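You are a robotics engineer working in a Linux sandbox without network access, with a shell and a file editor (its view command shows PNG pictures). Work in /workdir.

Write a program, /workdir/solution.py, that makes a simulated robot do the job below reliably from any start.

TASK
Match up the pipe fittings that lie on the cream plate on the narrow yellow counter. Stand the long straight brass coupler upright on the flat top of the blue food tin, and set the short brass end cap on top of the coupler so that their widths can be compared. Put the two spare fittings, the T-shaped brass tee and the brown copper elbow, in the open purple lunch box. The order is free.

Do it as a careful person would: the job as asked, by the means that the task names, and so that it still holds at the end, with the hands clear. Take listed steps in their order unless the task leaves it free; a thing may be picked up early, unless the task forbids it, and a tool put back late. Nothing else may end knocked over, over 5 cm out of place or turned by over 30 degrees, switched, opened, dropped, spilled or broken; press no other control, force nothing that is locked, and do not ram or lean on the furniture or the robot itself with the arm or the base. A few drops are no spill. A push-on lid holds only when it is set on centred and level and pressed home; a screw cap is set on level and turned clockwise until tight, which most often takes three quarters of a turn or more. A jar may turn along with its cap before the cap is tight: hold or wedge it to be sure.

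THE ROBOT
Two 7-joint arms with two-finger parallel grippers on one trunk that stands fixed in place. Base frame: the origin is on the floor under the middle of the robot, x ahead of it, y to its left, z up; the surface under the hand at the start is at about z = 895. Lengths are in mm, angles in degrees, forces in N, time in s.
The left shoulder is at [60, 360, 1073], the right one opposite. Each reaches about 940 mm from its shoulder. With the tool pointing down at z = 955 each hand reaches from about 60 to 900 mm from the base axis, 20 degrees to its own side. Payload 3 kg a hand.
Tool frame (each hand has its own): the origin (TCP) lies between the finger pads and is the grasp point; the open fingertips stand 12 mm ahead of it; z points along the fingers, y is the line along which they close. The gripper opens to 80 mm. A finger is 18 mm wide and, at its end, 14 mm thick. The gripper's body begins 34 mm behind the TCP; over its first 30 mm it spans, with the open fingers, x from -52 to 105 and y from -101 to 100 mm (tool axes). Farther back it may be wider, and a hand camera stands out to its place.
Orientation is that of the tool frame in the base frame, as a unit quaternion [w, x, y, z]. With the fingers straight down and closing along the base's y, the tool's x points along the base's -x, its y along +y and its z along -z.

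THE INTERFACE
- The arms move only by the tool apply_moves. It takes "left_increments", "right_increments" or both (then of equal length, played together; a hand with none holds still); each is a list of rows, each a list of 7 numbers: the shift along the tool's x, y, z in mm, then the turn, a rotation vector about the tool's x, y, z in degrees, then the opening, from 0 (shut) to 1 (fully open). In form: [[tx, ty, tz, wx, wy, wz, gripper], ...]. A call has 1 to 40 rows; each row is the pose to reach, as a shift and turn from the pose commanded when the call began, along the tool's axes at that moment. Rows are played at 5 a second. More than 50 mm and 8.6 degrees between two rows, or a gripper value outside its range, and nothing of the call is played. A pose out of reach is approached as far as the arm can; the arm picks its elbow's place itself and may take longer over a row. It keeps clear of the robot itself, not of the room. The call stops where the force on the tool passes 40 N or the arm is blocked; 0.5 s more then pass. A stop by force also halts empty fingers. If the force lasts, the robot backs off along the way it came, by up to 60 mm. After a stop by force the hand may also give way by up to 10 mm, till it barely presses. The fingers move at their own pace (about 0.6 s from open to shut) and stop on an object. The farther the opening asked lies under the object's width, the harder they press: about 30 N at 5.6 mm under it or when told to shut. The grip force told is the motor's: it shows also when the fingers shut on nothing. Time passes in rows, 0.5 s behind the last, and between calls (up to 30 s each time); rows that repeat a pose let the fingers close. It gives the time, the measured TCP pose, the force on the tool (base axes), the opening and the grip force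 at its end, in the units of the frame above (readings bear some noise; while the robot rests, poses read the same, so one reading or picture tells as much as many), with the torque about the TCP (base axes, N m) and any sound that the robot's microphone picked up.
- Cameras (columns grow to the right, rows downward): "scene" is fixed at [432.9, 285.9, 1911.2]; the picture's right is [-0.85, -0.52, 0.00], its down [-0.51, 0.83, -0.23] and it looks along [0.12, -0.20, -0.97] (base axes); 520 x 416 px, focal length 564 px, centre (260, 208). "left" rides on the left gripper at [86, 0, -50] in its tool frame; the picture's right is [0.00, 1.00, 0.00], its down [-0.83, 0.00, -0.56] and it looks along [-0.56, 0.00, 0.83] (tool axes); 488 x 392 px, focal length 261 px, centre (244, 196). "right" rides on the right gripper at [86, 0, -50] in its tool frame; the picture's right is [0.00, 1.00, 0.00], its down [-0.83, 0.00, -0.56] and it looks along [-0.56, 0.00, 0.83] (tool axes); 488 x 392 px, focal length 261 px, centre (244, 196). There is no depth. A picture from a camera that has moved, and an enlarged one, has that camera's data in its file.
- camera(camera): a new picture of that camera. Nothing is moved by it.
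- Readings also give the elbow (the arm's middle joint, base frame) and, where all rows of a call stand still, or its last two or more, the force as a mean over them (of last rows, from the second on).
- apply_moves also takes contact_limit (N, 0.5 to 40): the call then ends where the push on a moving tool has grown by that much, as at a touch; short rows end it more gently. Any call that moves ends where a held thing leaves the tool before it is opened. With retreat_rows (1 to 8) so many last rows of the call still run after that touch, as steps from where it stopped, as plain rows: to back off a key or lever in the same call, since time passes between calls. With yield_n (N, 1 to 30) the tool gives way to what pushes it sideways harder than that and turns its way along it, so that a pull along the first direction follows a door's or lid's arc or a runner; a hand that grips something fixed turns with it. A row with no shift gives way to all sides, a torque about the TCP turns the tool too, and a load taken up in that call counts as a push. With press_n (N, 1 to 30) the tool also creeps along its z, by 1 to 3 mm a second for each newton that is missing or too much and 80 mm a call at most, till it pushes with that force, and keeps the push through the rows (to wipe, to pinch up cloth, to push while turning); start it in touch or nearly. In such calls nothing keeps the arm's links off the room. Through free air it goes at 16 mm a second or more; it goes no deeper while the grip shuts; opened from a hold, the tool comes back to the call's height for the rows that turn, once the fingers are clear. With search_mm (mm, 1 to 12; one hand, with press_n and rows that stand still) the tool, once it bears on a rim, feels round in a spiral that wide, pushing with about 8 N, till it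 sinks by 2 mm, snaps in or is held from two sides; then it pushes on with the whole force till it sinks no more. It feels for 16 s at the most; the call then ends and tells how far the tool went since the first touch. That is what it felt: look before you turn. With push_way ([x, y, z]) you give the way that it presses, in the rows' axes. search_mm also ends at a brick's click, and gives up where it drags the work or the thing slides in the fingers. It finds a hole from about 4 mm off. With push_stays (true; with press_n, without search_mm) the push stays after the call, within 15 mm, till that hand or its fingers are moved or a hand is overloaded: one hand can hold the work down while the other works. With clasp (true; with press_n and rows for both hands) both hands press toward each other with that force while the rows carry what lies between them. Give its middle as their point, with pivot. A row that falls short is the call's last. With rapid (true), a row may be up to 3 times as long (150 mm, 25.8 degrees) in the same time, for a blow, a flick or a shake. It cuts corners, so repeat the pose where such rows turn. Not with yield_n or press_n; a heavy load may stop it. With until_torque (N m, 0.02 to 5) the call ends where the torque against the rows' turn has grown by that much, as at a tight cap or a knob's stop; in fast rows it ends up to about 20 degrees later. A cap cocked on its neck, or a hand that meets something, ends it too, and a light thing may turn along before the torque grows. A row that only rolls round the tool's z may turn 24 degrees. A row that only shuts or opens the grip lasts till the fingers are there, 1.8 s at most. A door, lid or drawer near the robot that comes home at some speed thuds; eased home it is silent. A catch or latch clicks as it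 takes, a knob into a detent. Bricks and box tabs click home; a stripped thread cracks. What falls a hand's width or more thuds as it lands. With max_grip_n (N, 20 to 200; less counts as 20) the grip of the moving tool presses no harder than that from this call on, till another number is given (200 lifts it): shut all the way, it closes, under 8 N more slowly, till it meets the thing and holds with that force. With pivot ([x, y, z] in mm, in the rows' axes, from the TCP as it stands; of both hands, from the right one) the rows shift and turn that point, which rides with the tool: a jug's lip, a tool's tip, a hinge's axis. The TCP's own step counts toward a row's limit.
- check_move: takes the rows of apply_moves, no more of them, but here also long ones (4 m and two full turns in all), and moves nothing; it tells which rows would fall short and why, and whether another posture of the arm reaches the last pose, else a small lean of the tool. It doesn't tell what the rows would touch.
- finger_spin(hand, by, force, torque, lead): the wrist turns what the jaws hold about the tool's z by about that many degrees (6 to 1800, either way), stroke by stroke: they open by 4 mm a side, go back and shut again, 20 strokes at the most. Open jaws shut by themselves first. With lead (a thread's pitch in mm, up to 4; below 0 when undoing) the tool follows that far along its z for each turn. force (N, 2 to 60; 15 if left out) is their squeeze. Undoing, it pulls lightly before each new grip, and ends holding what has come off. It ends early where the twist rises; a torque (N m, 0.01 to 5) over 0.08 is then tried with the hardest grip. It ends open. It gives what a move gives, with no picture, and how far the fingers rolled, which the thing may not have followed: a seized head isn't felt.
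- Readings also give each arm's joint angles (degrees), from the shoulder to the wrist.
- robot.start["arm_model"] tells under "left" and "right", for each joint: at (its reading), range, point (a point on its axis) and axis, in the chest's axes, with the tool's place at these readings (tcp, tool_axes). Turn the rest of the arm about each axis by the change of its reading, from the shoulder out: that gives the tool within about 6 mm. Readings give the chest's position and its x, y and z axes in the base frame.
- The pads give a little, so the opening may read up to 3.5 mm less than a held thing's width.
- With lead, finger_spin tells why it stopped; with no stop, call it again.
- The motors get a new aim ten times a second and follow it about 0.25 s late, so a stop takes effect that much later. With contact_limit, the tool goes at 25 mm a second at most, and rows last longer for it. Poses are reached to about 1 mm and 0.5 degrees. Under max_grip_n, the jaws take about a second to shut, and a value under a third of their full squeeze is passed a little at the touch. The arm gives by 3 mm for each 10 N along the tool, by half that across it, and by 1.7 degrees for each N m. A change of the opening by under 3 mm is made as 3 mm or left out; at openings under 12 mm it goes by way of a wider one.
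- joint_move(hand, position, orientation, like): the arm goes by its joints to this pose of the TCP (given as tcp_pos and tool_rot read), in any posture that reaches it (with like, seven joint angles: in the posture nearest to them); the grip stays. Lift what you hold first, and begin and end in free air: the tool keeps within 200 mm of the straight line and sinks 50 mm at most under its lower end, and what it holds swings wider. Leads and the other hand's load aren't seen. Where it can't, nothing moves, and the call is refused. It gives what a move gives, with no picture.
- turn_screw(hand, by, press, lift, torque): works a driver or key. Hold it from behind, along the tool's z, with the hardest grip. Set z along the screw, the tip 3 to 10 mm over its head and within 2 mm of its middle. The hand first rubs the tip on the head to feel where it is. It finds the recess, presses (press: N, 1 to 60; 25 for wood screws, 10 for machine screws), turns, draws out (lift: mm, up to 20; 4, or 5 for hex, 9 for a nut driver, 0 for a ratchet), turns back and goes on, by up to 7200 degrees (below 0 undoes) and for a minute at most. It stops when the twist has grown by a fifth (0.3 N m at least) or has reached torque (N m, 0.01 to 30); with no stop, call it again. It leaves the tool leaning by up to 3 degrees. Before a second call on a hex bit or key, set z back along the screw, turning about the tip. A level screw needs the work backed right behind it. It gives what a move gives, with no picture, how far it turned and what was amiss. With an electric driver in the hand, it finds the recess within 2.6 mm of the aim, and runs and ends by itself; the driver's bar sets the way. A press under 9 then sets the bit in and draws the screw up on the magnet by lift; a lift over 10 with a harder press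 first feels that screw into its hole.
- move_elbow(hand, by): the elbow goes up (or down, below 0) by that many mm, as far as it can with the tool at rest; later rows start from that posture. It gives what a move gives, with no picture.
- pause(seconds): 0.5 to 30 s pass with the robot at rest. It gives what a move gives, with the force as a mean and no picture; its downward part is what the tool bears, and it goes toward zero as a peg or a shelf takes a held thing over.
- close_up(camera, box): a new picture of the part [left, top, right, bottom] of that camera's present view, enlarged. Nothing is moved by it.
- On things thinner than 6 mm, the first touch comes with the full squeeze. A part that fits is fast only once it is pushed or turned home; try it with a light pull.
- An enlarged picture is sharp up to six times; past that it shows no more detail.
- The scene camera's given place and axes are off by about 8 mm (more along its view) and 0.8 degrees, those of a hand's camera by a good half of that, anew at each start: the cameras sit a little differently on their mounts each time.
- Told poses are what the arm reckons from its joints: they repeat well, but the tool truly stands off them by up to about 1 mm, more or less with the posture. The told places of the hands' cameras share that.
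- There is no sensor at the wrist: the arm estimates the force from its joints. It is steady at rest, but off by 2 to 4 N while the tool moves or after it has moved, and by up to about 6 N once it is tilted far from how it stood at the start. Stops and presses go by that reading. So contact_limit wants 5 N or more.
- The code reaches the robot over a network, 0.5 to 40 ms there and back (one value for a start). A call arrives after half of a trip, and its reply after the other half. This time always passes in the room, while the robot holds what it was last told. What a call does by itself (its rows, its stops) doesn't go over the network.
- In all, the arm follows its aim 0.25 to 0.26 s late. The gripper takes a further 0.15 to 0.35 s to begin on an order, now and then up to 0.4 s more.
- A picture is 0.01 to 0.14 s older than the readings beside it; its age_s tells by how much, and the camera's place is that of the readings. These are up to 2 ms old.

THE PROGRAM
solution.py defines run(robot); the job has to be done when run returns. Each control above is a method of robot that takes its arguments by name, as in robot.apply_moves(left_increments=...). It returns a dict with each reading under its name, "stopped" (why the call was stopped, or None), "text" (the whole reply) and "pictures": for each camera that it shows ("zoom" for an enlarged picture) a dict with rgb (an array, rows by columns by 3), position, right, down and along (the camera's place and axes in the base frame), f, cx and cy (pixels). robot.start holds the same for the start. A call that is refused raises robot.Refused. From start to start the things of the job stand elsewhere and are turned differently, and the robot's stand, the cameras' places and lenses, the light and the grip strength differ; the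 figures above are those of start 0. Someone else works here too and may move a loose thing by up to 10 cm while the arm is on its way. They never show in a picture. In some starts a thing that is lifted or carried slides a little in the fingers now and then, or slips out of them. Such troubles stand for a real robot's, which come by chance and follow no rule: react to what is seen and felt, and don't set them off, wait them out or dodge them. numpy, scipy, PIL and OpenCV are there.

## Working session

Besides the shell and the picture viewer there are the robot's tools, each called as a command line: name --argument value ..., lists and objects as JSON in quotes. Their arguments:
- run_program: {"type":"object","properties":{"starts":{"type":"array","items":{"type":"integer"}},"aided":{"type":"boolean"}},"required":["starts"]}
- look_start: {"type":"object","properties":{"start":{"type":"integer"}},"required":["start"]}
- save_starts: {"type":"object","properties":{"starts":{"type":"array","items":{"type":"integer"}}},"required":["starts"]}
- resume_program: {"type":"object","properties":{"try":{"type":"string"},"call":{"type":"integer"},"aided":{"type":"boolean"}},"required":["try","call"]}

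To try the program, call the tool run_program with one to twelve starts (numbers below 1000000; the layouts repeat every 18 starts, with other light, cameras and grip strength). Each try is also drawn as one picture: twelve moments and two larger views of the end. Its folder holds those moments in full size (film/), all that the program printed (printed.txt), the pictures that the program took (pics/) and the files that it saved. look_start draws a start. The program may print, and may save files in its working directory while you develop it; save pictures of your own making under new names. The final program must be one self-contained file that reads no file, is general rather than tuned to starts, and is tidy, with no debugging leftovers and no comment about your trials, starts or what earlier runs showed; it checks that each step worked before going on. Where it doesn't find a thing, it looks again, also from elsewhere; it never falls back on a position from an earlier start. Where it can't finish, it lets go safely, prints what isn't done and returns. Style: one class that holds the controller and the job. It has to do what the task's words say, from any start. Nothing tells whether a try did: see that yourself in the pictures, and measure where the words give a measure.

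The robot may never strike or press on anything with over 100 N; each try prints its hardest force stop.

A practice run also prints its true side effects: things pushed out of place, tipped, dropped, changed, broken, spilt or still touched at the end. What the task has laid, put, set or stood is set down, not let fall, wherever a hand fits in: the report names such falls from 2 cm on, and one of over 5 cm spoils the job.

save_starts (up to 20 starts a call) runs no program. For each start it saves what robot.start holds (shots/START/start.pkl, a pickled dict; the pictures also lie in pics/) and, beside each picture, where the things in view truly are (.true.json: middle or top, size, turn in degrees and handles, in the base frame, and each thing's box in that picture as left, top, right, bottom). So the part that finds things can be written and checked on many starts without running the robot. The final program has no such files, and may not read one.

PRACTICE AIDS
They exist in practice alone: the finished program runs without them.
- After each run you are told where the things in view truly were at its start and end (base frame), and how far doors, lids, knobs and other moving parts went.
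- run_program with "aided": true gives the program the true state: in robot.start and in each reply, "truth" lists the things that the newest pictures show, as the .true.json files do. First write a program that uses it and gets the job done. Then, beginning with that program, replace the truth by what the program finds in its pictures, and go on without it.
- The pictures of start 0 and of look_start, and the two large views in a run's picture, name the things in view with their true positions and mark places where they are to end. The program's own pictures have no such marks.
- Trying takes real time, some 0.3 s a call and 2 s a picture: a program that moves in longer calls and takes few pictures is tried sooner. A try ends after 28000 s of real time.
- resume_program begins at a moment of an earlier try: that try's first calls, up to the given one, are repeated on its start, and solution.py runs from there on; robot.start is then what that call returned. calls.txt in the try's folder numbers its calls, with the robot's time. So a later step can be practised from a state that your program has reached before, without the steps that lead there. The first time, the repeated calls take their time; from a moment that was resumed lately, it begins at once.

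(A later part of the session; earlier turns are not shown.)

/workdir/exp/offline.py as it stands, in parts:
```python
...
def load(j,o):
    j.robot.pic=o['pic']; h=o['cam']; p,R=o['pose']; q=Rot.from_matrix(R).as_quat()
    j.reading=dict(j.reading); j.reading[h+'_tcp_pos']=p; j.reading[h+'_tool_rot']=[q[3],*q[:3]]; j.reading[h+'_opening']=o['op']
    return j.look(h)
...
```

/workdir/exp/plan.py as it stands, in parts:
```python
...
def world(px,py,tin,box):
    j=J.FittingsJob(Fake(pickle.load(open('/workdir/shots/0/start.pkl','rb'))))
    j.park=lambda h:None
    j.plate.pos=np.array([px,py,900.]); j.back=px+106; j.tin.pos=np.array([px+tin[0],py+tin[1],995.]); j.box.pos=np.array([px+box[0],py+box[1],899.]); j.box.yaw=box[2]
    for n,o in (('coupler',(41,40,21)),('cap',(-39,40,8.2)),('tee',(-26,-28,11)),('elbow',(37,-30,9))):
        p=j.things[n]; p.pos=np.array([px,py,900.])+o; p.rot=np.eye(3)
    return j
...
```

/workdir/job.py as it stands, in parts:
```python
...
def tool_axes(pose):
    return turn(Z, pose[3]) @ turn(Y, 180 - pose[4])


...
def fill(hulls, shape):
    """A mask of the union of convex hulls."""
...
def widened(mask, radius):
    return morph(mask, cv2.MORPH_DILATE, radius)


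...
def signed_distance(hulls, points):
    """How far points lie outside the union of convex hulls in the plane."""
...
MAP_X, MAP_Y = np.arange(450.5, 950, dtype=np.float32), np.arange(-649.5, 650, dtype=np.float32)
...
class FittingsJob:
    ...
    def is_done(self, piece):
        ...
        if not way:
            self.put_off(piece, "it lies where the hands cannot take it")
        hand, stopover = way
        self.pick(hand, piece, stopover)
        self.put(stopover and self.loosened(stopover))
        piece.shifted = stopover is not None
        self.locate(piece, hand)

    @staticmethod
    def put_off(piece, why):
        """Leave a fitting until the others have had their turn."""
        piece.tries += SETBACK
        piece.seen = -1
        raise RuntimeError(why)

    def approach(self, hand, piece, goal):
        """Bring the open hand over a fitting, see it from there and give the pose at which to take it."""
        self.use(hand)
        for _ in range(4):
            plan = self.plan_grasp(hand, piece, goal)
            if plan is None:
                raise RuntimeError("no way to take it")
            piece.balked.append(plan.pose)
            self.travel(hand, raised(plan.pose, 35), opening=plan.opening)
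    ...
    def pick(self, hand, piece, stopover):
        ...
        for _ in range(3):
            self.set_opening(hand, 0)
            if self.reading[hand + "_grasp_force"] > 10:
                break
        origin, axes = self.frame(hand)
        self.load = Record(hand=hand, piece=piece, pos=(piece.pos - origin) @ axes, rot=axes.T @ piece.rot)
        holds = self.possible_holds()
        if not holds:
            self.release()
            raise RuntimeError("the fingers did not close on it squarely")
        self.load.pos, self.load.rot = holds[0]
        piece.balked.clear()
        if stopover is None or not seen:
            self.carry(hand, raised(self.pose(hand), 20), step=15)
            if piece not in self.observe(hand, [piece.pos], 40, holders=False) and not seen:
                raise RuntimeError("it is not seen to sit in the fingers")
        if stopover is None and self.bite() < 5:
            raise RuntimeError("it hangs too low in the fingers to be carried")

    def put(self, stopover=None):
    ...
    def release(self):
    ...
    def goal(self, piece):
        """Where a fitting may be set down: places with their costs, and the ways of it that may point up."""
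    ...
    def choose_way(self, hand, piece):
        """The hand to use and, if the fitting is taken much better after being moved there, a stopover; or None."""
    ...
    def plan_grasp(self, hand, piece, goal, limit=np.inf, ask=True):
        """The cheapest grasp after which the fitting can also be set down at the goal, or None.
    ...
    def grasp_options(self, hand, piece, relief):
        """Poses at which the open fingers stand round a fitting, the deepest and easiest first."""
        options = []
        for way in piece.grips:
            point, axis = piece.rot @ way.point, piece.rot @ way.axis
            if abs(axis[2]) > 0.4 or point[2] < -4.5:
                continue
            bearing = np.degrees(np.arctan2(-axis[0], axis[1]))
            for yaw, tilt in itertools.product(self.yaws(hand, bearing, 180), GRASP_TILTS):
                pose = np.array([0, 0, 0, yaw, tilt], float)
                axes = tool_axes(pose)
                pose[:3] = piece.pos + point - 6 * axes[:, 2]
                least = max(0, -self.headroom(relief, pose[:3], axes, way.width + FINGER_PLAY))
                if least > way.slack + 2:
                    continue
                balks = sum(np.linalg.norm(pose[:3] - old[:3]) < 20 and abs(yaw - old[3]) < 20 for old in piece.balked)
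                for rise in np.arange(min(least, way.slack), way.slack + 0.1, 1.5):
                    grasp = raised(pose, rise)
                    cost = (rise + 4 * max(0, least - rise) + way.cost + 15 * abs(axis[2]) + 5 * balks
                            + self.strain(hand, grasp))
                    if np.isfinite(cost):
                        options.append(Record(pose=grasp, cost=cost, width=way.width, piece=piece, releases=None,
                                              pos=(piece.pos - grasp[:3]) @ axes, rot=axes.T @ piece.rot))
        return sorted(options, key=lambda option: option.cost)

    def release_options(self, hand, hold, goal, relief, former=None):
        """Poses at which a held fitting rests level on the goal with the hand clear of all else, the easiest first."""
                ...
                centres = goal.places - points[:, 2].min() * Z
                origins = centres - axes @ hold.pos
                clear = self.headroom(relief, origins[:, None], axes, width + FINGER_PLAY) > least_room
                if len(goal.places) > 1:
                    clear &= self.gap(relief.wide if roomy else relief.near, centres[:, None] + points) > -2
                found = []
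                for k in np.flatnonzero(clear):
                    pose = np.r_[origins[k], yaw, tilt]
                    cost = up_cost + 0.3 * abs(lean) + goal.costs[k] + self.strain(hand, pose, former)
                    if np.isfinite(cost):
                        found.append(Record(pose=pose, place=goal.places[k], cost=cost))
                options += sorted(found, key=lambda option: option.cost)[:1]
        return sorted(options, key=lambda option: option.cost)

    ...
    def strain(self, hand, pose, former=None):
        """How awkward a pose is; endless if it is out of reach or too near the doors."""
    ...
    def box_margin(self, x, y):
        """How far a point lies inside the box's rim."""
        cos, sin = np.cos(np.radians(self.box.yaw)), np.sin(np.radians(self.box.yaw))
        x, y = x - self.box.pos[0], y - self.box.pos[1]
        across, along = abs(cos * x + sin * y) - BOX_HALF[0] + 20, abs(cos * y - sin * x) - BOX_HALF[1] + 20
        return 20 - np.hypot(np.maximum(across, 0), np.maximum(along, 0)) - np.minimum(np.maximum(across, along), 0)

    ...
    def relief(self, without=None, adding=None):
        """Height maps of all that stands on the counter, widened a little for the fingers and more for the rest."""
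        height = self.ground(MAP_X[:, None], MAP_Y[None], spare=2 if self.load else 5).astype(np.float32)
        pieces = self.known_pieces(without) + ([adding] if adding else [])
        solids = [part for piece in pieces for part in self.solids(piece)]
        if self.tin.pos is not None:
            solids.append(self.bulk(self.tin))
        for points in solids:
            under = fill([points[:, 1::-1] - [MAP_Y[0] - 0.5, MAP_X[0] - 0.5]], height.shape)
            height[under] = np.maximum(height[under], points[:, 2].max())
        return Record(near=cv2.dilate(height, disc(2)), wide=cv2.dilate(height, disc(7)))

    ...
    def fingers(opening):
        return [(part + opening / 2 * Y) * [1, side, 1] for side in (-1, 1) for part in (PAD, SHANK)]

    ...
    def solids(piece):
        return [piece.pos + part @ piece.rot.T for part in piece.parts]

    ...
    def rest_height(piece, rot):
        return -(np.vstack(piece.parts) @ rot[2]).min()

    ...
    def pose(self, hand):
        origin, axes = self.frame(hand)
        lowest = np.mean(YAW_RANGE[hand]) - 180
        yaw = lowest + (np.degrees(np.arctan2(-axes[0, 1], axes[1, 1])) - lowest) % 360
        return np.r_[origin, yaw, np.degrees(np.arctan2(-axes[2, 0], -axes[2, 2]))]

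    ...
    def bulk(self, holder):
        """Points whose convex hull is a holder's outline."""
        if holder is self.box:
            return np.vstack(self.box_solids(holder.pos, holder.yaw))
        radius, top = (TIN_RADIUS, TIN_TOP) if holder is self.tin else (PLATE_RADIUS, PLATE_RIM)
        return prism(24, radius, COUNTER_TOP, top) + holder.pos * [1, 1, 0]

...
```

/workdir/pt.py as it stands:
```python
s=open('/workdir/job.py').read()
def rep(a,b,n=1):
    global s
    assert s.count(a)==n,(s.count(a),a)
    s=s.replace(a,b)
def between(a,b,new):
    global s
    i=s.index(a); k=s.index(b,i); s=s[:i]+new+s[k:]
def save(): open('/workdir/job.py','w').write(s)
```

```bash
cd /workdir && ls runs/030_start1016/pics | grep png | tail -6; python3 - <<'E'
import glob,cv2,numpy as np,os
fs=sorted(glob.glob('/workdir/runs/030_start1016/pics/*_left.png'),key=lambda f:int(os.path.basename(f).split('_')[0]))
a=cv2.imread(fs[-1]); a=np.clip(255*(a/255.)**0.6,0,255).astype(np.uint8)
b=cv2.imread('/workdir/runs/028_start1016/pics/237_left.png'); b=np.clip(255*(b/255.)**0.6,0,255).astype(np.uint8)
cv2.imwrite('/workdir/pics/z.png',cv2.resize(np.hstack([b,a]),None,fx=1.5,fy=1.5))
E
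```

```text
244_left.png
245_scene.png
250_left.png
251_scene.png
```

View /workdir/pics/z.png

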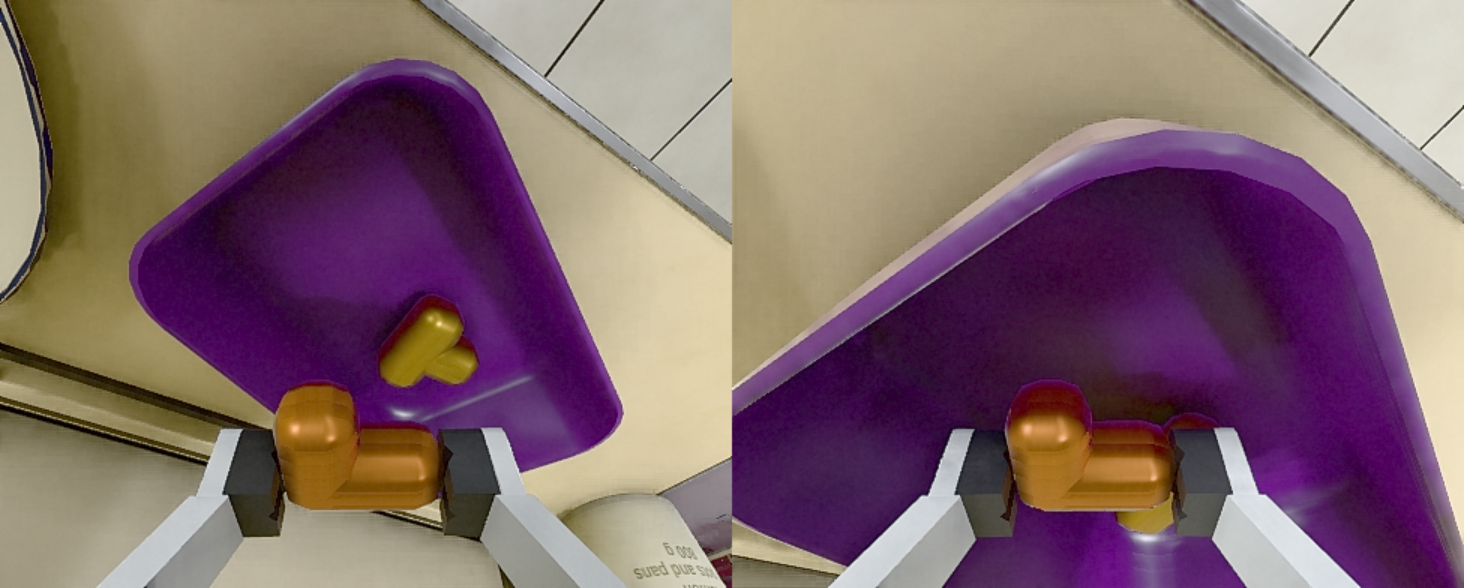

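```bash
cd /workdir && python3 - <<'E'
from pt import *
rep('''        solids = [part for piece in pieces for part in self.solids(piece)]
        if self.tin.pos is not None:
            solids.append(self.bulk(self.tin))
        for points in solids:
            under = fill([points[:, 1::-1] - [MAP_Y[0] - 0.5, MAP_X[0] - 0.5]], height.shape)
''','''        solids = [(part, piece.base == "box" and self.is_done(piece)) for piece in pieces for part in self.solids(piece)]
        if self.tin.pos is not None:
            solids.append((self.bulk(self.tin), False))
        for points, boxed in solids:
            under = fill([points[:, 1::-1] - [MAP_Y[0] - 0.5, MAP_X[0] - 0.5]], height.shape)
            under = widened(under, 3) if boxed else under       # what lies in the dark box is seen less well
''')
rep('''                balks = sum(np.linalg.norm(pose[:3] - old[:3]) < 20 and abs(yaw - old[3]) < 20 for old in piece.balked)
''','''                balks = self.balks(piece, pose, 20)
''')
rep('''                    cost = up_cost + 0.3 * abs(lean) + goal.costs[k] + self.strain(hand, pose, former)
''','''                    cost = (up_cost + 0.3 * abs(lean) + goal.costs[k] + 5 * self.balks(hold.piece, pose, 8)
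                            + self.strain(hand, pose, former))
''')
rep('''    @staticmethod
    def yaws(hand, yaw, period):
''','''    @staticmethod
    def balks(piece, pose, distance):
        """How often taking a fitting or setting it down has failed near this pose."""
        return sum(np.linalg.norm(pose[:3] - old[:3]) < distance and abs(pose[3] - old[3]) < 20 for old in piece.balked)

    @staticmethod
    def yaws(hand, yaw, period):
''')
rep('''                    self.release()
                    return
                last_touch = self.pose(hand)[2]
                if not touched or height > 12:
''','''                    piece.balked.clear()
                    self.release()
                    return
                last_touch = self.pose(hand)[2]
                if height > 12:
                    piece.balked.append(plan.pose)
                if not touched or height > 12:
''')
rep('''        solids = [(part, piece.base == "box" and self.is_done(piece)) for piece in pieces for part in self.solids(piece)]
''','''        solids = [(part, piece.base == "box" and self.is_done(piece))
                  for piece in pieces for part in self.solids(piece)]
''')
rep('''            under = widened(under, 3) if boxed else under       # what lies in the dark box is seen less well
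''','''            under = widened(under, 3) if boxed else under       # keep well off what is already in the box
''')
save()
E
awk 'length>120' job.py; cat exp/plan.py | head -60
```

```text
from offline import *
def world(px,py,tin,box):
    j=J.FittingsJob(Fake(pickle.load(open('/workdir/shots/0/start.pkl','rb'))))
    j.park=lambda h:None
    j.plate.pos=np.array([px,py,900.]); j.back=px+106; j.tin.pos=np.array([px+tin[0],py+tin[1],995.]); j.box.pos=np.array([px+box[0],py+box[1],899.]); j.box.yaw=box[2]
    for n,o in (('coupler',(41,40,21)),('cap',(-39,40,8.2)),('tee',(-26,-28,11)),('elbow',(37,-30,9))):
        p=j.things[n]; p.pos=np.array([px,py,900.])+o; p.rot=np.eye(3)
    return j
def sim(j):
  for p in j.pieces:
    h='left' if p.base=='box' else 'right'
    for k in range(3):
        t0=time.time(); d=j.plan_grasp(h,p,j.goal(p)); 
        hh,st=j.choose_way(h,p); t1=time.time()-t0
        print(p.name,'direct',d and (np.r_[d.pose[:3]-p.pos,d.pose[3:]],d.opening,round(d.cost,1)),'stop',st and (hh,st.places[0]-p.pos,np.degrees(np.arctan2(*(st.rot@p.rot.T)[1::-1,0])).round()),round(t1,1))
        if not st: break
        p.rot=st.rot; p.pos=st.places[0]+j.rest_height(p,st.rot)*J.Z; p.shifted=True
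    g=j.goal(p); gr=j.plan_grasp(h,p,g); ax=J.tool_axes(gr.pose)
    r=j.release_options(h,J.Record(piece=p,width=gr.opening-11,pos=(p.pos-gr.pose[:3])@ax,rot=ax.T@p.rot),g,j.relief(without=p))[0]
    a2=J.tool_axes(r.pose); p.pos=r.pose[:3]+a2@ax.T@(p.pos-gr.pose[:3]); p.rot=a2@ax.T@p.rot
    print('    release',r.pose,round(r.cost,1),j.is_done(p))
if __name__=='__main__':
    sim(world(674,50,(-32,-214),(-38,366,93))); print(); sim(world(724,-50,(69,-171),(30,230,-17)))
```

```bash
cd /workdir/exp && cat > plan2.py <<'E'
from plan import *
import multiprocessing as mp
cv2.setNumThreads(1)
def one(seed):
    rng=np.random.default_rng(seed); px=rng.choice([624,674,724]); py=rng.choice([-50,0,50])
    j=world(px,py,(0,-250),(rng.uniform(-55,45),rng.uniform(235,365),rng.uniform(-90,90)))
    j.ends={1:py+440,-1:560-py}
    for p in j.pieces[:2]: p.pos=None
    out=[]
    for p in j.pieces[2:]:
        for k in range(3):
            w=j.choose_way('left',p)
            if not w: return seed,'NOWAY',p.name
            hh,st=w
            if not st: break
            p.rot=st.rot; p.pos=st.places[0]+j.rest_height(p,st.rot)*J.Z; p.shifted=True
        g=j.goal(p); gr=j.plan_grasp('left',p,g); ax=J.tool_axes(gr.pose)
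        j.load=J.Record(hand='left',piece=p,pos=(p.pos-gr.pose[:3])@ax+rng.normal(0,1,3)*[1,0.3,1],rot=ax.T@p.rot); j.reading=dict(j.reading,left_opening=gr.opening-11)
        o=j.release_options('left',j.load,g,j.relief(without=p))
        if not o: return seed,'NOREL',p.name
        r=o[0]; a2=J.tool_axes(r.pose); p.pos=r.pose[:3]+a2@j.load.pos; p.rot=a2@j.load.rot; j.load=None
        out+=[k,len(o),round(r.cost,1),round(float(j.box_margin(*p.pos[:2])))]
    F=r.pose[:3]+np.vstack(j.fingers(gr.opening)+j.fingers(gr.opening-11))@a2.T; F=F[F[:,2]<922]
    return seed,*out,'gap',round(J.signed_distance([s[:,:2] for s in j.solids(j.pieces[2])],F[:,:2]).min(),1)
if __name__=='__main__':
    with mp.Pool(2) as P:
        R=P.map(one,range(80))
    print([r for r in R if isinstance(r[1],str)])
    R=[r for r in R if not isinstance(r[1],str)]
    print('gaps',sorted(r[-1] for r in R)[:15]); print('options',sorted(r[6] for r in R)[:15]); print('cost',np.percentile([r[7] for r in R],[0,50,90,100]),'stopovers',np.bincount([r[5] for r in R]))
E
time python3 plan2.py; cd .. && cp job.py job_new.py && cp job_028.py job.py && (cd exp && python3 plan2.py); cp job_new.py job.py
```

```text
[]
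gaps [np.float64(6.0), np.float64(6.5), np.float64(6.7), np.float64(6.8), np.float64(8.0), np.float64(8.2), np.float64(8.6), np.float64(8.7), np.float64(8.8), np.float64(8.9), np.float64(9.0), np.float64(9.2), np.float64(9.4), np.float64(10.0), np.float64(10.0)]
options [4, 6, 7, 7, 8, 9, 11, 11, 11, 12, 12, 13, 14, 17, 18]
cost [0.  1.  2.3 6.9] stopovers [ 0 80]
[]
gaps [np.float64(2.8), np.float64(3.1), np.float64(3.2), np.float64(3.3), np.float64(3.3), np.float64(3.7), np.float64(4.2), np.float64(4.6), np.float64(5.3), np.float64(5.5), np.float64(5.9), np.float64(6.8), np.float64(8.0), np.float64(8.2), np.float64(8.6)]
options [5, 7, 8, 8, 11, 11, 13, 14, 14, 15, 16, 16, 18, 18, 22]
cost [0.  1.  2.3 6.9] stopovers [ 0 80]
real	3m46.220s
user	7m2.893s
sys	0m21.935s
```

```bash
cd /workdir && cp job.py solution.py && grep -c "balks" solution.py && python3 -c "import solution; print('ok')"
```

```text
4
ok
```

run_program --starts '[2010,2011,2012,2013,2014,2015,2016,2017,2018,2019,2020,2024]'

```text
start 2010: the program ran to its end; ended at 181 s after 233 calls; force stops 0; side effects: none; picture: runs/031_start2010/film.png
truly, at the start (base frame, mm): pipe coupler middle [715.0, 40.0, 921.0], turned 0.0 degrees; food tin middle [679.0, -237.0, 945.0], turned 144.0 degrees; pipe cap middle [635.0, 40.0, 909.0], turned 2.0 degrees; pipe tee middle [648.0, -28.0, 911.0], turned 0.0 degrees; lunch box middle [720.0, 277.0, 919.0], turned -5.0 degrees; pipe elbow middle [711.0, -30.0, 909.0], turned 0.0 degrees; right hutch door middle [815.0, -418.0, 1199.0], slid to 0.0 (shut 0.0, open 500.0); left hutch door middle [826.0, 147.0, 1199.0], slid to 0.0 (shut 0.0, open 500.0); water carboy middle [674.0, -615.0, 1110.0], turned -75.0 degrees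; enamel plate middle [674.0, 0.0, 907.0], turned 0.0 degrees
truly, at the end (base frame, mm): pipe coupler middle [679.0, -237.0, 1016.0], turned 30.0 degrees; food tin middle [679.0, -237.0, 945.0], turned 144.0 degrees; pipe cap middle [678.0, -237.0, 1046.0], turned 31.0 degrees; pipe tee middle [718.0, 249.0, 910.0], turned -15.0 degrees; lunch box middle [720.0, 277.0, 919.0], turned -5.0 degrees; pipe elbow middle [714.0, 312.0, 908.0], turned -75.0 degrees; right hutch door middle [815.0, -418.0, 1199.0], slid to 0.0 (shut 0.0, open 500.0); left hutch door middle [826.0, 147.0, 1199.0], slid to 0.0 (shut 0.0, open 500.0); water carboy middle [674.0, -615.0, 1110.0], turned -75.0 degrees; dish paste tub middle [755.0, 512.0, 968.0], turned -70.0 degrees
truly, parts that move: right hutch door slides from 0 (shut) to 500 (open) mm: 0 at the start, 0 to 0 on the way, 0 at the end; left hutch door slides from 0 (shut) to 500 (open) mm: 0 at the start, 0 to 0 on the way, 0 at the end; counter drawer slides from 0 (shut) to 312 (open) mm: 45 at the start, 45 to 45 on the way, 45 at the end
Done: the coupler stands on the tin with the cap on it; the tee and the elbow are in the box.

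start 2011: the program ran to its end; ended at 166 s after 222 calls; force stops 0; side effects: none; picture: runs/031_start2011/film.png
truly, at the start (base frame, mm): pipe coupler middle [765.0, 40.0, 921.0], turned 0.0 degrees; food tin middle [704.0, -223.0, 945.0], turned -109.0 degrees; pipe cap middle [685.0, 40.0, 909.0], turned 2.0 degrees; pipe tee middle [698.0, -28.0, 911.0], turned 0.0 degrees; lunch box middle [685.0, 261.0, 920.0], turned -31.0 degrees; pipe elbow middle [761.0, -30.0, 909.0], turned 0.0 degrees; right hutch door middle [865.0, -418.0, 1199.0], slid to 0.0 (shut 0.0, open 500.0); shelf cloth middle [901.0, -124.0, 1506.0], its own corners [[836.0, -185.0, 1438.0], [1007.0, -191.0, 1521.0], [1014.0, -70.0, 1521.0], [840.0, -66.0, 1443.0]], 80% lying open; enamel plate middle [724.0, 0.0, 907.0], turned 0.0 degrees; left hutch door middle [876.0, 147.0, 1199.0], slid to 0.0 (shut 0.0, open 500.0)
truly, at the end (base frame, mm): pipe coupler middle [705.0, -223.0, 1016.0], turned -30.0 degrees; food tin middle [704.0, -223.0, 945.0], turned -109.0 degrees; pipe cap middle [703.0, -223.0, 1046.0], turned 30.0 degrees; pipe tee middle [701.0, 289.0, 910.0], turned 15.0 degrees; lunch box middle [685.0, 261.0, 920.0], turned -31.0 degrees; pipe elbow middle [666.0, 230.0, 909.0], turned 15.0 degrees; right hutch door middle [865.0, -418.0, 1199.0], slid to 0.0 (shut 0.0, open 500.0); water carboy middle [724.0, -615.0, 1110.0], turned -75.0 degrees; left hutch door middle [876.0, 147.0, 1199.0], slid to 0.0 (shut 0.0, open 500.0); dish paste tub middle [805.0, 512.0, 968.0], turned -70.0 degrees
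truly, parts that move: right hutch door slides from 0 (shut) to 500 (open) mm: 0 at the start, 0 to 0 on the way, 0 at the end; left hutch door slides from 0 (shut) to 500 (open) mm: 0 at the start, 0 to 0 on the way, 0 at the end; counter drawer slides from 0 (shut) to 312 (open) mm: 45 at the start, 45 to 45 on the way, 45 at the end
Done: the coupler stands on the tin with the cap on it; the tee and the elbow are in the box.

start 2012: the program ran to its end; ended at 174 s after 225 calls; force stops 0; side effects: none; picture: runs/031_start2012/film.png
truly, at the start (base frame, mm): pipe coupler middle [665.0, -10.0, 921.0], turned 0.0 degrees; food tin middle [627.0, -331.0, 945.0], turned -37.0 degrees; pipe cap middle [585.0, -10.0, 909.0], turned 2.0 degrees; pipe tee middle [598.0, -78.0, 911.0], turned 0.0 degrees; lunch box middle [586.0, 236.0, 919.0], turned -3.0 degrees; pipe elbow middle [661.0, -80.0, 909.0], turned 0.0 degrees; left hutch door middle [776.0, 97.0, 1199.0], slid to 0.0 (shut 0.0, open 500.0); right hutch door middle [765.0, -468.0, 1199.0], slid to 0.0 (shut 0.0, open 500.0); water carboy middle [624.0, -665.0, 1110.0], turned -75.0 degrees; enamel plate middle [624.0, -50.0, 907.0], turned 0.0 degrees; dish paste tub middle [705.0, 462.0, 968.0], turned -70.0 degrees
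truly, at the end (base frame, mm): pipe coupler middle [627.0, -331.0, 1016.0], turned -30.0 degrees; food tin middle [627.0, -331.0, 945.0], turned -37.0 degrees; pipe cap middle [626.0, -331.0, 1046.0], turned 30.0 degrees; pipe tee middle [584.0, 200.0, 910.0], turned 46.0 degrees; lunch box middle [586.0, 236.0, 919.0], turned -3.0 degrees; pipe elbow middle [585.0, 265.0, 908.0], turned 0.0 degrees; right hutch door middle [765.0, -468.0, 1199.0], slid to 0.0 (shut 0.0, open 500.0); dish paste tub middle [705.0, 462.0, 968.0], turned -70.0 degrees; left hutch door middle [776.0, 97.0, 1199.0], slid to 0.0 (shut 0.0, open 500.0); dish soap bottle middle [785.0, 488.0, 1026.0], turned 0.0 degrees; water carboy middle [624.0, -665.0, 1110.0], turned -75.0 degrees; enamel plate middle [624.0, -50.0, 907.0], turned 0.0 degrees
truly, parts that move: left hutch door slides from 0 (shut) to 500 (open) mm: 0 at the start, 0 to 0 on the way, 0 at the end; right hutch door slides from 0 (shut) to 500 (open) mm: 0 at the start, 0 to 0 on the way, 0 at the end; counter drawer slides from 0 (shut) to 312 (open) mm: 45 at the start, 45 to 45 on the way, 45 at the end
Done: the coupler stands on the tin with the cap on it; the tee and the elbow are in the box.

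start 2013: the program ran to its end; ended at 178 s after 227 calls; force stops 0; side effects: none; picture: runs/031_start2013/film.png
truly, at the start (base frame, mm): pipe coupler middle [765.0, 90.0, 921.0], turned 0.0 degrees; food tin middle [735.0, -171.0, 945.0], turned 4.0 degrees; pipe cap middle [685.0, 90.0, 909.0], turned 2.0 degrees; pipe tee middle [698.0, 22.0, 911.0], turned 0.0 degrees; lunch box middle [716.0, 288.0, 919.0], turned 56.0 degrees; pipe elbow middle [761.0, 20.0, 909.0], turned 0.0 degrees; right hutch door middle [865.0, -368.0, 1199.0], slid to 0.0 (shut 0.0, open 500.0); left hutch door middle [876.0, 197.0, 1199.0], slid to 0.0 (shut 0.0, open 500.0); enamel plate middle [724.0, 50.0, 907.0], turned 0.0 degrees; water carboy middle [724.0, -565.0, 1110.0], turned -75.0 degrees
truly, at the end (base frame, mm): pipe coupler middle [735.0, -171.0, 1016.0], turned -30.0 degrees; food tin middle [735.0, -171.0, 945.0], turned 4.0 degrees; pipe cap middle [734.0, -171.0, 1046.0], turned 30.0 degrees; pipe tee middle [743.0, 269.0, 910.0], turned 15.0 degrees; lunch box middle [716.0, 288.0, 919.0], turned 56.0 degrees; pipe elbow middle [685.0, 308.0, 908.0], turned 15.0 degrees; water carboy middle [724.0, -565.0, 1110.0], turned -75.0 degrees; right hutch door middle [865.0, -368.0, 1199.0], slid to 0.0 (shut 0.0, open 500.0); left hutch door middle [876.0, 197.0, 1199.0], slid to 0.0 (shut 0.0, open 500.0)
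truly, parts that move: right hutch door slides from 0 (shut) to 500 (open) mm: 0 at the start, 0 to 0 on the way, 0 at the end; left hutch door slides from 0 (shut) to 500 (open) mm: 0 at the start, 0 to 0 on the way, 0 at the end; counter drawer slides from 0 (shut) to 312 (open) mm: 45 at the start, 45 to 45 on the way, 45 at the end
Done: the coupler stands on the tin with the cap on it; the tee and the elbow are in the box.

start 2014: the program ran to its end; ended at 174 s after 228 calls; force stops 0; side effects: none; picture: runs/031_start2014/film.png
truly, at the start (base frame, mm): pipe coupler middle [765.0, 40.0, 921.0], turned 0.0 degrees; food tin middle [696.0, -324.0, 945.0], turned 1.0 degrees; pipe cap middle [685.0, 40.0, 909.0], turned 2.0 degrees; pipe tee middle [698.0, -28.0, 911.0], turned 0.0 degrees; lunch box middle [667.0, 246.0, 920.0], turned 8.0 degrees; pipe elbow middle [761.0, -30.0, 909.0], turned 0.0 degrees; left hutch door middle [876.0, 147.0, 1199.0], slid to 0.0 (shut 0.0, open 500.0); dish paste tub middle [805.0, 512.0, 968.0], turned -70.0 degrees; enamel plate middle [724.0, 0.0, 907.0], turned 0.0 degrees; dish soap bottle middle [885.0, 538.0, 1026.0], turned 0.0 degrees; right hutch door middle [865.0, -418.0, 1199.0], slid to 0.0 (shut 0.0, open 500.0)
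truly, at the end (base frame, mm): pipe coupler middle [697.0, -324.0, 1016.0], turned -30.0 degrees; food tin middle [696.0, -324.0, 945.0], turned 1.0 degrees; pipe cap middle [696.0, -323.0, 1046.0], turned 30.0 degrees; pipe tee middle [672.0, 218.0, 910.0], turned -15.0 degrees; lunch box middle [667.0, 246.0, 920.0], turned 8.0 degrees; pipe elbow middle [661.0, 282.0, 909.0], turned -29.0 degrees; right hutch door middle [865.0, -418.0, 1199.0], slid to 0.0 (shut 0.0, open 500.0); water carboy middle [724.0, -615.0, 1110.0], turned -75.0 degrees; left hutch door middle [876.0, 147.0, 1199.0], slid to 0.0 (shut 0.0, open 500.0); dish paste tub middle [805.0, 512.0, 968.0], turned -70.0 degrees
truly, parts that move: left hutch door slides from 0 (shut) to 500 (open) mm: 0 at the start, 0 to 0 on the way, 0 at the end; right hutch door slides from 0 (shut) to 500 (open) mm: 0 at the start, 0 to 0 on the way, 0 at the end; counter drawer slides from 0 (shut) to 312 (open) mm: 45 at the start, 45 to 45 on the way, 45 at the end
Done: the coupler stands on the tin with the cap on it; the tee and the elbow are in the box.

start 2015: the program ran to its end; ended at 176 s after 234 calls; force stops 0; side effects: none; picture: runs/031_start2015/film.png
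truly, at the start (base frame, mm): pipe coupler middle [715.0, 90.0, 921.0], turned 0.0 degrees; food tin middle [608.0, -214.0, 945.0], turned 20.0 degrees; pipe cap middle [635.0, 90.0, 909.0], turned 2.0 degrees; pipe tee middle [648.0, 22.0, 911.0], turned 0.0 degrees; lunch box middle [670.0, 281.0, 919.0], turned 168.0 degrees; pipe elbow middle [711.0, 20.0, 909.0], turned 0.0 degrees; left hutch door middle [826.0, 197.0, 1199.0], slid to 0.0 (shut 0.0, open 500.0); right hutch door middle [815.0, -368.0, 1199.0], slid to 0.0 (shut 0.0, open 500.0); enamel plate middle [674.0, 50.0, 907.0], turned 0.0 degrees; shelf cloth middle [851.0, -74.0, 1506.0], its own corners [[786.0, -135.0, 1438.0], [957.0, -141.0, 1521.0], [964.0, -20.0, 1521.0], [790.0, -16.0, 1443.0]], 80% lying open; dish paste tub middle [755.0, 562.0, 968.0], turned -70.0 degrees
truly, at the end (base frame, mm): pipe coupler middle [608.0, -214.0, 1016.0], turned -30.0 degrees; food tin middle [608.0, -214.0, 945.0], turned 20.0 degrees; pipe cap middle [606.0, -214.0, 1046.0], turned 30.0 degrees; pipe tee middle [676.0, 308.0, 910.0], turned 0.0 degrees; lunch box middle [670.0, 281.0, 919.0], turned 168.0 degrees; pipe elbow middle [664.0, 254.0, 908.0], turned -59.0 degrees; right hutch door middle [815.0, -368.0, 1199.0], slid to 0.0 (shut 0.0, open 500.0); water carboy middle [674.0, -565.0, 1110.0], turned -75.0 degrees; left hutch door middle [826.0, 197.0, 1199.0], slid to 0.0 (shut 0.0, open 500.0); enamel plate middle [674.0, 50.0, 907.0], turned 0.0 degrees; dish paste tub middle [755.0, 562.0, 968.0], turned -70.0 degrees
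truly, parts that move: left hutch door slides from 0 (shut) to 500 (open) mm: 0 at the start, 0 to 0 on the way, 0 at the end; right hutch door slides from 0 (shut) to 500 (open) mm: 0 at the start, 0 to 0 on the way, 0 at the end; counter drawer slides from 0 (shut) to 312 (open) mm: 45 at the start, 45 to 45 on the way, 45 at the end
Done: the coupler stands on the tin with the cap on it; the tee and the elbow are in the box.

start 2016: the program ran to its end; ended at 189 s after 244 calls; force stops 0; side effects: none; picture: runs/031_start2016/film.png
truly, at the start (base frame, mm): pipe coupler middle [715.0, 90.0, 921.0], turned 0.0 degrees; food tin middle [642.0, -164.0, 945.0], turned 24.0 degrees; pipe cap middle [635.0, 90.0, 909.0], turned 2.0 degrees; pipe tee middle [648.0, 22.0, 911.0], turned 0.0 degrees; lunch box middle [636.0, 416.0, 920.0], turned 93.0 degrees; pipe elbow middle [711.0, 20.0, 909.0], turned 0.0 degrees; right hutch door middle [815.0, -368.0, 1199.0], slid to 0.0 (shut 0.0, open 500.0); enamel plate middle [674.0, 50.0, 907.0], turned 0.0 degrees; left hutch door middle [826.0, 197.0, 1199.0], slid to 0.0 (shut 0.0, open 500.0); shelf cloth middle [851.0, -74.0, 1506.0], its own corners [[786.0, -135.0, 1438.0], [957.0, -141.0, 1521.0], [964.0, -20.0, 1521.0], [790.0, -16.0, 1443.0]], 80% lying open; dish paste tub middle [755.0, 562.0, 968.0], turned -70.0 degrees
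truly, at the end (base frame, mm): pipe coupler middle [643.0, -164.0, 1016.0], turned -30.0 degrees; food tin middle [642.0, -164.0, 945.0], turned 24.0 degrees; pipe cap middle [642.0, -164.0, 1046.0], turned -30.0 degrees; pipe tee middle [671.0, 419.0, 910.0], turned -45.0 degrees; lunch box middle [636.0, 416.0, 920.0], turned 93.0 degrees; pipe elbow middle [601.0, 414.0, 909.0], turned 1.0 degrees; right hutch door middle [815.0, -368.0, 1199.0], slid to 0.0 (shut 0.0, open 500.0); water carboy middle [674.0, -565.0, 1110.0], turned -75.0 degrees; left hutch door middle [826.0, 197.0, 1199.0], slid to 0.0 (shut 0.0, open 500.0); dish paste tub middle [755.0, 562.0, 968.0], turned -70.0 degrees; enamel plate middle [675.0, 50.0, 907.0], turned 0.0 degrees
truly, parts that move: right hutch door slides from 0 (shut) to 500 (open) mm: 0 at the start, 0 to 0 on the way, 0 at the end; left hutch door slides from 0 (shut) to 500 (open) mm: 0 at the start, 0 to 0 on the way, 0 at the end; counter drawer slides from 0 (shut) to 312 (open) mm: 45 at the start, 45 to 45 on the way, 45 at the end
Done: the coupler stands on the tin with the cap on it; the tee and the elbow are in the box.

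start 2017: the program ran to its end; ended at 173 s after 231 calls; force stops 0; side effects: none; picture: runs/031_start2017/film.png
truly, at the start (base frame, mm): pipe coupler middle [715.0, -10.0, 921.0], turned 0.0 degrees; food tin middle [736.0, -274.0, 945.0], turned 135.0 degrees; pipe cap middle [635.0, -10.0, 909.0], turned 2.0 degrees; pipe tee middle [648.0, -78.0, 911.0], turned 0.0 degrees; lunch box middle [682.0, 259.0, 919.0], turned -20.0 degrees; pipe elbow middle [711.0, -80.0, 909.0], turned 0.0 degrees; left hutch door middle [826.0, 97.0, 1199.0], slid to 0.0 (shut 0.0, open 500.0); right hutch door middle [815.0, -468.0, 1199.0], slid to 0.0 (shut 0.0, open 500.0); enamel plate middle [674.0, -50.0, 907.0], turned 0.0 degrees; shelf cloth middle [851.0, -174.0, 1506.0], its own corners [[786.0, -235.0, 1438.0], [957.0, -241.0, 1521.0], [964.0, -120.0, 1521.0], [790.0, -116.0, 1443.0]], 80% lying open
truly, at the end (base frame, mm): pipe coupler middle [738.0, -275.0, 1016.0], turned -30.0 degrees; food tin middle [736.0, -274.0, 945.0], turned 135.0 degrees; pipe cap middle [736.0, -275.0, 1046.0], turned -30.0 degrees; pipe tee middle [669.0, 225.0, 910.0], turned 30.0 degrees; lunch box middle [682.0, 259.0, 919.0], turned -19.0 degrees; pipe elbow middle [688.0, 281.0, 908.0], turned 0.0 degrees; right hutch door middle [815.0, -468.0, 1199.0], slid to 0.0 (shut 0.0, open 500.0); dish paste tub middle [755.0, 462.0, 968.0], turned -70.0 degrees; left hutch door middle [826.0, 97.0, 1199.0], slid to 0.0 (shut 0.0, open 500.0); water carboy middle [674.0, -665.0, 1110.0], turned -75.0 degrees; enamel plate middle [674.0, -50.0, 907.0], turned 0.0 degrees; dish soap bottle middle [835.0, 488.0, 1026.0], turned 0.0 degrees
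truly, parts that move: left hutch door slides from 0 (shut) to 500 (open) mm: 0 at the start, 0 to 0 on the way, 0 at the end; right hutch door slides from 0 (shut) to 500 (open) mm: 0 at the start, 0 to 0 on the way, 0 at the end; counter drawer slides from 0 (shut) to 312 (open) mm: 45 at the start, 45 to 45 on the way, 45 at the end
Done: the coupler stands on the tin with the cap on it; the tee and the elbow are in the box.

start 2018: the program ran to its end; ended at 185 s after 227 calls; force stops 0; side effects: none; picture: runs/031_start2018/film.png
truly, at the start (base frame, mm): pipe coupler middle [715.0, -10.0, 921.0], turned 0.0 degrees; food tin middle [635.0, -362.0, 945.0], turned -2.0 degrees; pipe cap middle [635.0, -10.0, 909.0], turned 2.0 degrees; pipe tee middle [648.0, -78.0, 911.0], turned 0.0 degrees; lunch box middle [689.0, 287.0, 919.0], turned -85.0 degrees; pipe elbow middle [711.0, -80.0, 909.0], turned 0.0 degrees; left hutch door middle [826.0, 97.0, 1199.0], slid to 0.0 (shut 0.0, open 500.0); enamel plate middle [674.0, -50.0, 907.0], turned 0.0 degrees; right hutch door middle [815.0, -468.0, 1199.0], slid to 0.0 (shut 0.0, open 500.0); dish paste tub middle [755.0, 462.0, 968.0], turned -70.0 degrees; shelf cloth middle [851.0, -174.0, 1506.0], its own corners [[786.0, -235.0, 1438.0], [957.0, -241.0, 1521.0], [964.0, -120.0, 1521.0], [790.0, -116.0, 1443.0]], 80% lying open
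truly, at the end (base frame, mm): pipe coupler middle [634.0, -362.0, 1016.0], turned -31.0 degrees; food tin middle [635.0, -362.0, 945.0], turned -2.0 degrees; pipe cap middle [633.0, -362.0, 1046.0], turned -30.0 degrees; pipe tee middle [652.0, 285.0, 910.0], turned -30.0 degrees; lunch box middle [689.0, 287.0, 919.0], turned -85.0 degrees; pipe elbow middle [723.0, 290.0, 908.0], turned -90.0 degrees; right hutch door middle [815.0, -468.0, 1199.0], slid to 0.0 (shut 0.0, open 500.0); dish paste tub middle [755.0, 462.0, 968.0], turned -70.0 degrees; left hutch door middle [826.0, 97.0, 1199.0], slid to 0.0 (shut 0.0, open 500.0); water carboy middle [674.0, -665.0, 1110.0], turned -75.0 degrees; enamel plate middle [675.0, -51.0, 907.0], turned 0.0 degrees; dish soap bottle middle [835.0, 488.0, 1026.0], turned 0.0 degrees
truly, parts that move: left hutch door slides from 0 (shut) to 500 (open) mm: 0 at the start, 0 to 0 on the way, 0 at the end; right hutch door slides from 0 (shut) to 500 (open) mm: 0 at the start, 0 to 0 on the way, 0 at the end; counter drawer slides from 0 (shut) to 312 (open) mm: 45 at the start, 45 to 45 on the way, 45 at the end
Done: the coupler stands on the tin with the cap on it; the tee and the elbow are in the box.

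start 2019: the program ran to its end; ended at 183 s after 233 calls; force stops 0; side effects: none; picture: runs/031_start2019/film.png
truly, at the start (base frame, mm): pipe coupler middle [765.0, -10.0, 921.0], turned 0.0 degrees; food tin middle [739.0, -266.0, 945.0], turned 13.0 degrees; pipe cap middle [685.0, -10.0, 909.0], turned 2.0 degrees; pipe tee middle [698.0, -78.0, 911.0], turned 0.0 degrees; lunch box middle [690.0, 222.0, 919.0], turned -17.0 degrees; pipe elbow middle [761.0, -80.0, 909.0], turned 0.0 degrees; right hutch door middle [865.0, -468.0, 1199.0], slid to 0.0 (shut 0.0, open 500.0); left hutch door middle [876.0, 97.0, 1199.0], slid to 0.0 (shut 0.0, open 500.0); enamel plate middle [724.0, -50.0, 907.0], turned 0.0 degrees; water carboy middle [724.0, -665.0, 1110.0], turned -75.0 degrees; shelf cloth middle [901.0, -174.0, 1506.0], its own corners [[836.0, -235.0, 1438.0], [1007.0, -241.0, 1521.0], [1014.0, -120.0, 1521.0], [840.0, -116.0, 1443.0]], 80% lying open; dish paste tub middle [805.0, 462.0, 968.0], turned -70.0 degrees
truly, at the end (base frame, mm): pipe coupler middle [740.0, -266.0, 1016.0], turned -30.0 degrees; food tin middle [739.0, -266.0, 945.0], turned 13.0 degrees; pipe cap middle [739.0, -265.0, 1046.0], turned 30.0 degrees; pipe tee middle [699.0, 253.0, 910.0], turned 30.0 degrees; lunch box middle [690.0, 222.0, 919.0], turned -17.0 degrees; pipe elbow middle [679.0, 188.0, 908.0], turned 30.0 degrees; right hutch door middle [865.0, -468.0, 1199.0], slid to 0.0 (shut 0.0, open 500.0); dish paste tub middle [805.0, 462.0, 968.0], turned -70.0 degrees; left hutch door middle [876.0, 97.0, 1199.0], slid to 0.0 (shut 0.0, open 500.0); water carboy middle [724.0, -665.0, 1110.0], turned -75.0 degrees
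truly, parts that move: right hutch door slides from 0 (shut) to 500 (open) mm: 0 at the start, 0 to 0 on the way, 0 at the end; left hutch door slides from 0 (shut) to 500 (open) mm: 0 at the start, 0 to 0 on the way, 0 at the end; counter drawer slides from 0 (shut) to 312 (open) mm: 45 at the start, 45 to 45 on the way, 45 at the end
Done: the coupler stands on the tin with the cap on it; the tee and the elbow are in the box.

start 2020: the program ran to its end; ended at 176 s after 229 calls; force stops 0; side effects: none; picture: runs/031_start2020/film.png
truly, at the start (base frame, mm): pipe coupler middle [715.0, -10.0, 921.0], turned 0.0 degrees; food tin middle [663.0, -381.0, 945.0], turned 123.0 degrees; pipe cap middle [635.0, -10.0, 909.0], turned 2.0 degrees; pipe tee middle [648.0, -78.0, 911.0], turned 0.0 degrees; lunch box middle [658.0, 279.0, 919.0], turned -37.0 degrees; pipe elbow middle [711.0, -80.0, 909.0], turned 0.0 degrees; left hutch door middle [826.0, 97.0, 1199.0], slid to 0.0 (shut 0.0, open 500.0); right hutch door middle [815.0, -468.0, 1199.0], slid to 0.0 (shut 0.0, open 500.0); enamel plate middle [674.0, -50.0, 907.0], turned 0.0 degrees; shelf cloth middle [851.0, -174.0, 1506.0], its own corners [[786.0, -235.0, 1438.0], [957.0, -241.0, 1521.0], [964.0, -120.0, 1521.0], [790.0, -116.0, 1443.0]], 80% lying open; water carboy middle [674.0, -665.0, 1110.0], turned -75.0 degrees; dish paste tub middle [755.0, 462.0, 968.0], turned -70.0 degrees
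truly, at the end (base frame, mm): pipe coupler middle [663.0, -381.0, 1016.0], turned -31.0 degrees; food tin middle [663.0, -381.0, 945.0], turned 123.0 degrees; pipe cap middle [663.0, -381.0, 1046.0], turned 30.0 degrees; pipe tee middle [636.0, 251.0, 910.0], turned 15.0 degrees; lunch box middle [658.0, 279.0, 919.0], turned -38.0 degrees; pipe elbow middle [677.0, 305.0, 908.0], turned 15.0 degrees; right hutch door middle [815.0, -468.0, 1199.0], slid to 0.0 (shut 0.0, open 500.0); dish paste tub middle [755.0, 462.0, 968.0], turned -70.0 degrees; left hutch door middle [826.0, 97.0, 1199.0], slid to 0.0 (shut 0.0, open 500.0); water carboy middle [674.0, -665.0, 1110.0], turned -75.0 degrees; enamel plate middle [675.0, -50.0, 907.0], turned 0.0 degrees; dish soap bottle middle [835.0, 488.0, 1026.0], turned 0.0 degrees
truly, parts that move: left hutch door slides from 0 (shut) to 500 (open) mm: 0 at the start, 0 to 0 on the way, 0 at the end; right hutch door slides from 0 (shut) to 500 (open) mm: 0 at the start, 0 to 0 on the way, 0 at the end; counter drawer slides from 0 (shut) to 312 (open) mm: 45 at the start, 45 to 45 on the way, 45 at the end
Done: the coupler stands on the tin with the cap on it; the tee and the elbow are in the box.

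start 2024: the program ran to its end; ended at 167 s after 227 calls; force stops 0; side effects: none; picture: runs/031_start2024/film.png
truly, at the start (base frame, mm): pipe coupler middle [665.0, 40.0, 921.0], turned 0.0 degrees; food tin middle [633.0, -226.0, 945.0], turned 179.0 degrees; pipe cap middle [585.0, 40.0, 909.0], turned 2.0 degrees; pipe tee middle [598.0, -28.0, 911.0], turned 0.0 degrees; lunch box middle [604.0, 245.0, 919.0], turned 154.0 degrees; pipe elbow middle [661.0, -30.0, 909.0], turned 0.0 degrees; left hutch door middle [776.0, 147.0, 1199.0], slid to 0.0 (shut 0.0, open 500.0); right hutch door middle [765.0, -418.0, 1199.0], slid to 0.0 (shut 0.0, open 500.0); shelf cloth middle [801.0, -124.0, 1506.0], its own corners [[736.0, -185.0, 1438.0], [907.0, -191.0, 1521.0], [914.0, -70.0, 1521.0], [740.0, -66.0, 1443.0]], 80% lying open; enamel plate middle [624.0, 0.0, 907.0], turned 0.0 degrees; rolled apron middle [856.0, -136.0, 1546.0], turned 3.0 degrees; dish paste tub middle [705.0, 512.0, 968.0], turned -70.0 degrees
truly, at the end (base frame, mm): pipe coupler middle [633.0, -226.0, 1016.0], turned 30.0 degrees; food tin middle [633.0, -226.0, 945.0], turned 179.0 degrees; pipe cap middle [631.0, -226.0, 1046.0], turned 30.0 degrees; pipe tee middle [617.0, 275.0, 910.0], turned 15.0 degrees; lunch box middle [604.0, 245.0, 919.0], turned 154.0 degrees; pipe elbow middle [581.0, 216.0, 908.0], turned 15.0 degrees; right hutch door middle [765.0, -418.0, 1199.0], slid to 0.0 (shut 0.0, open 500.0); left hutch door middle [776.0, 147.0, 1199.0], slid to 0.0 (shut 0.0, open 500.0); water carboy middle [624.0, -615.0, 1110.0], turned -75.0 degrees; dish soap bottle middle [785.0, 538.0, 1026.0], turned 0.0 degrees
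truly, parts that move: left hutch door slides from 0 (shut) to 500 (open) mm: 0 at the start, 0 to 0 on the way, 0 at the end; right hutch door slides from 0 (shut) to 500 (open) mm: 0 at the start, 0 to 0 on the way, 0 at the end; counter drawer slides from 0 (shut) to 312 (open) mm: 45 at the start, 45 to 45 on the way, 45 at the end
Done: the coupler stands on the tin with the cap on it; the tee and the elbow are in the box.
```

```bash
cd /workdir && cmp job.py solution.py && echo same && wc -l solution.py && ls runs | tail -15
```

```text
same
1418 solution.py
029_start1011
029_start1016
030_start1016
031_start2010
031_start2011
031_start2012
031_start2013
031_start2014
031_start2015
031_start2016
031_start2017
031_start2018
031_start2019
031_start2020
031_start2024
```

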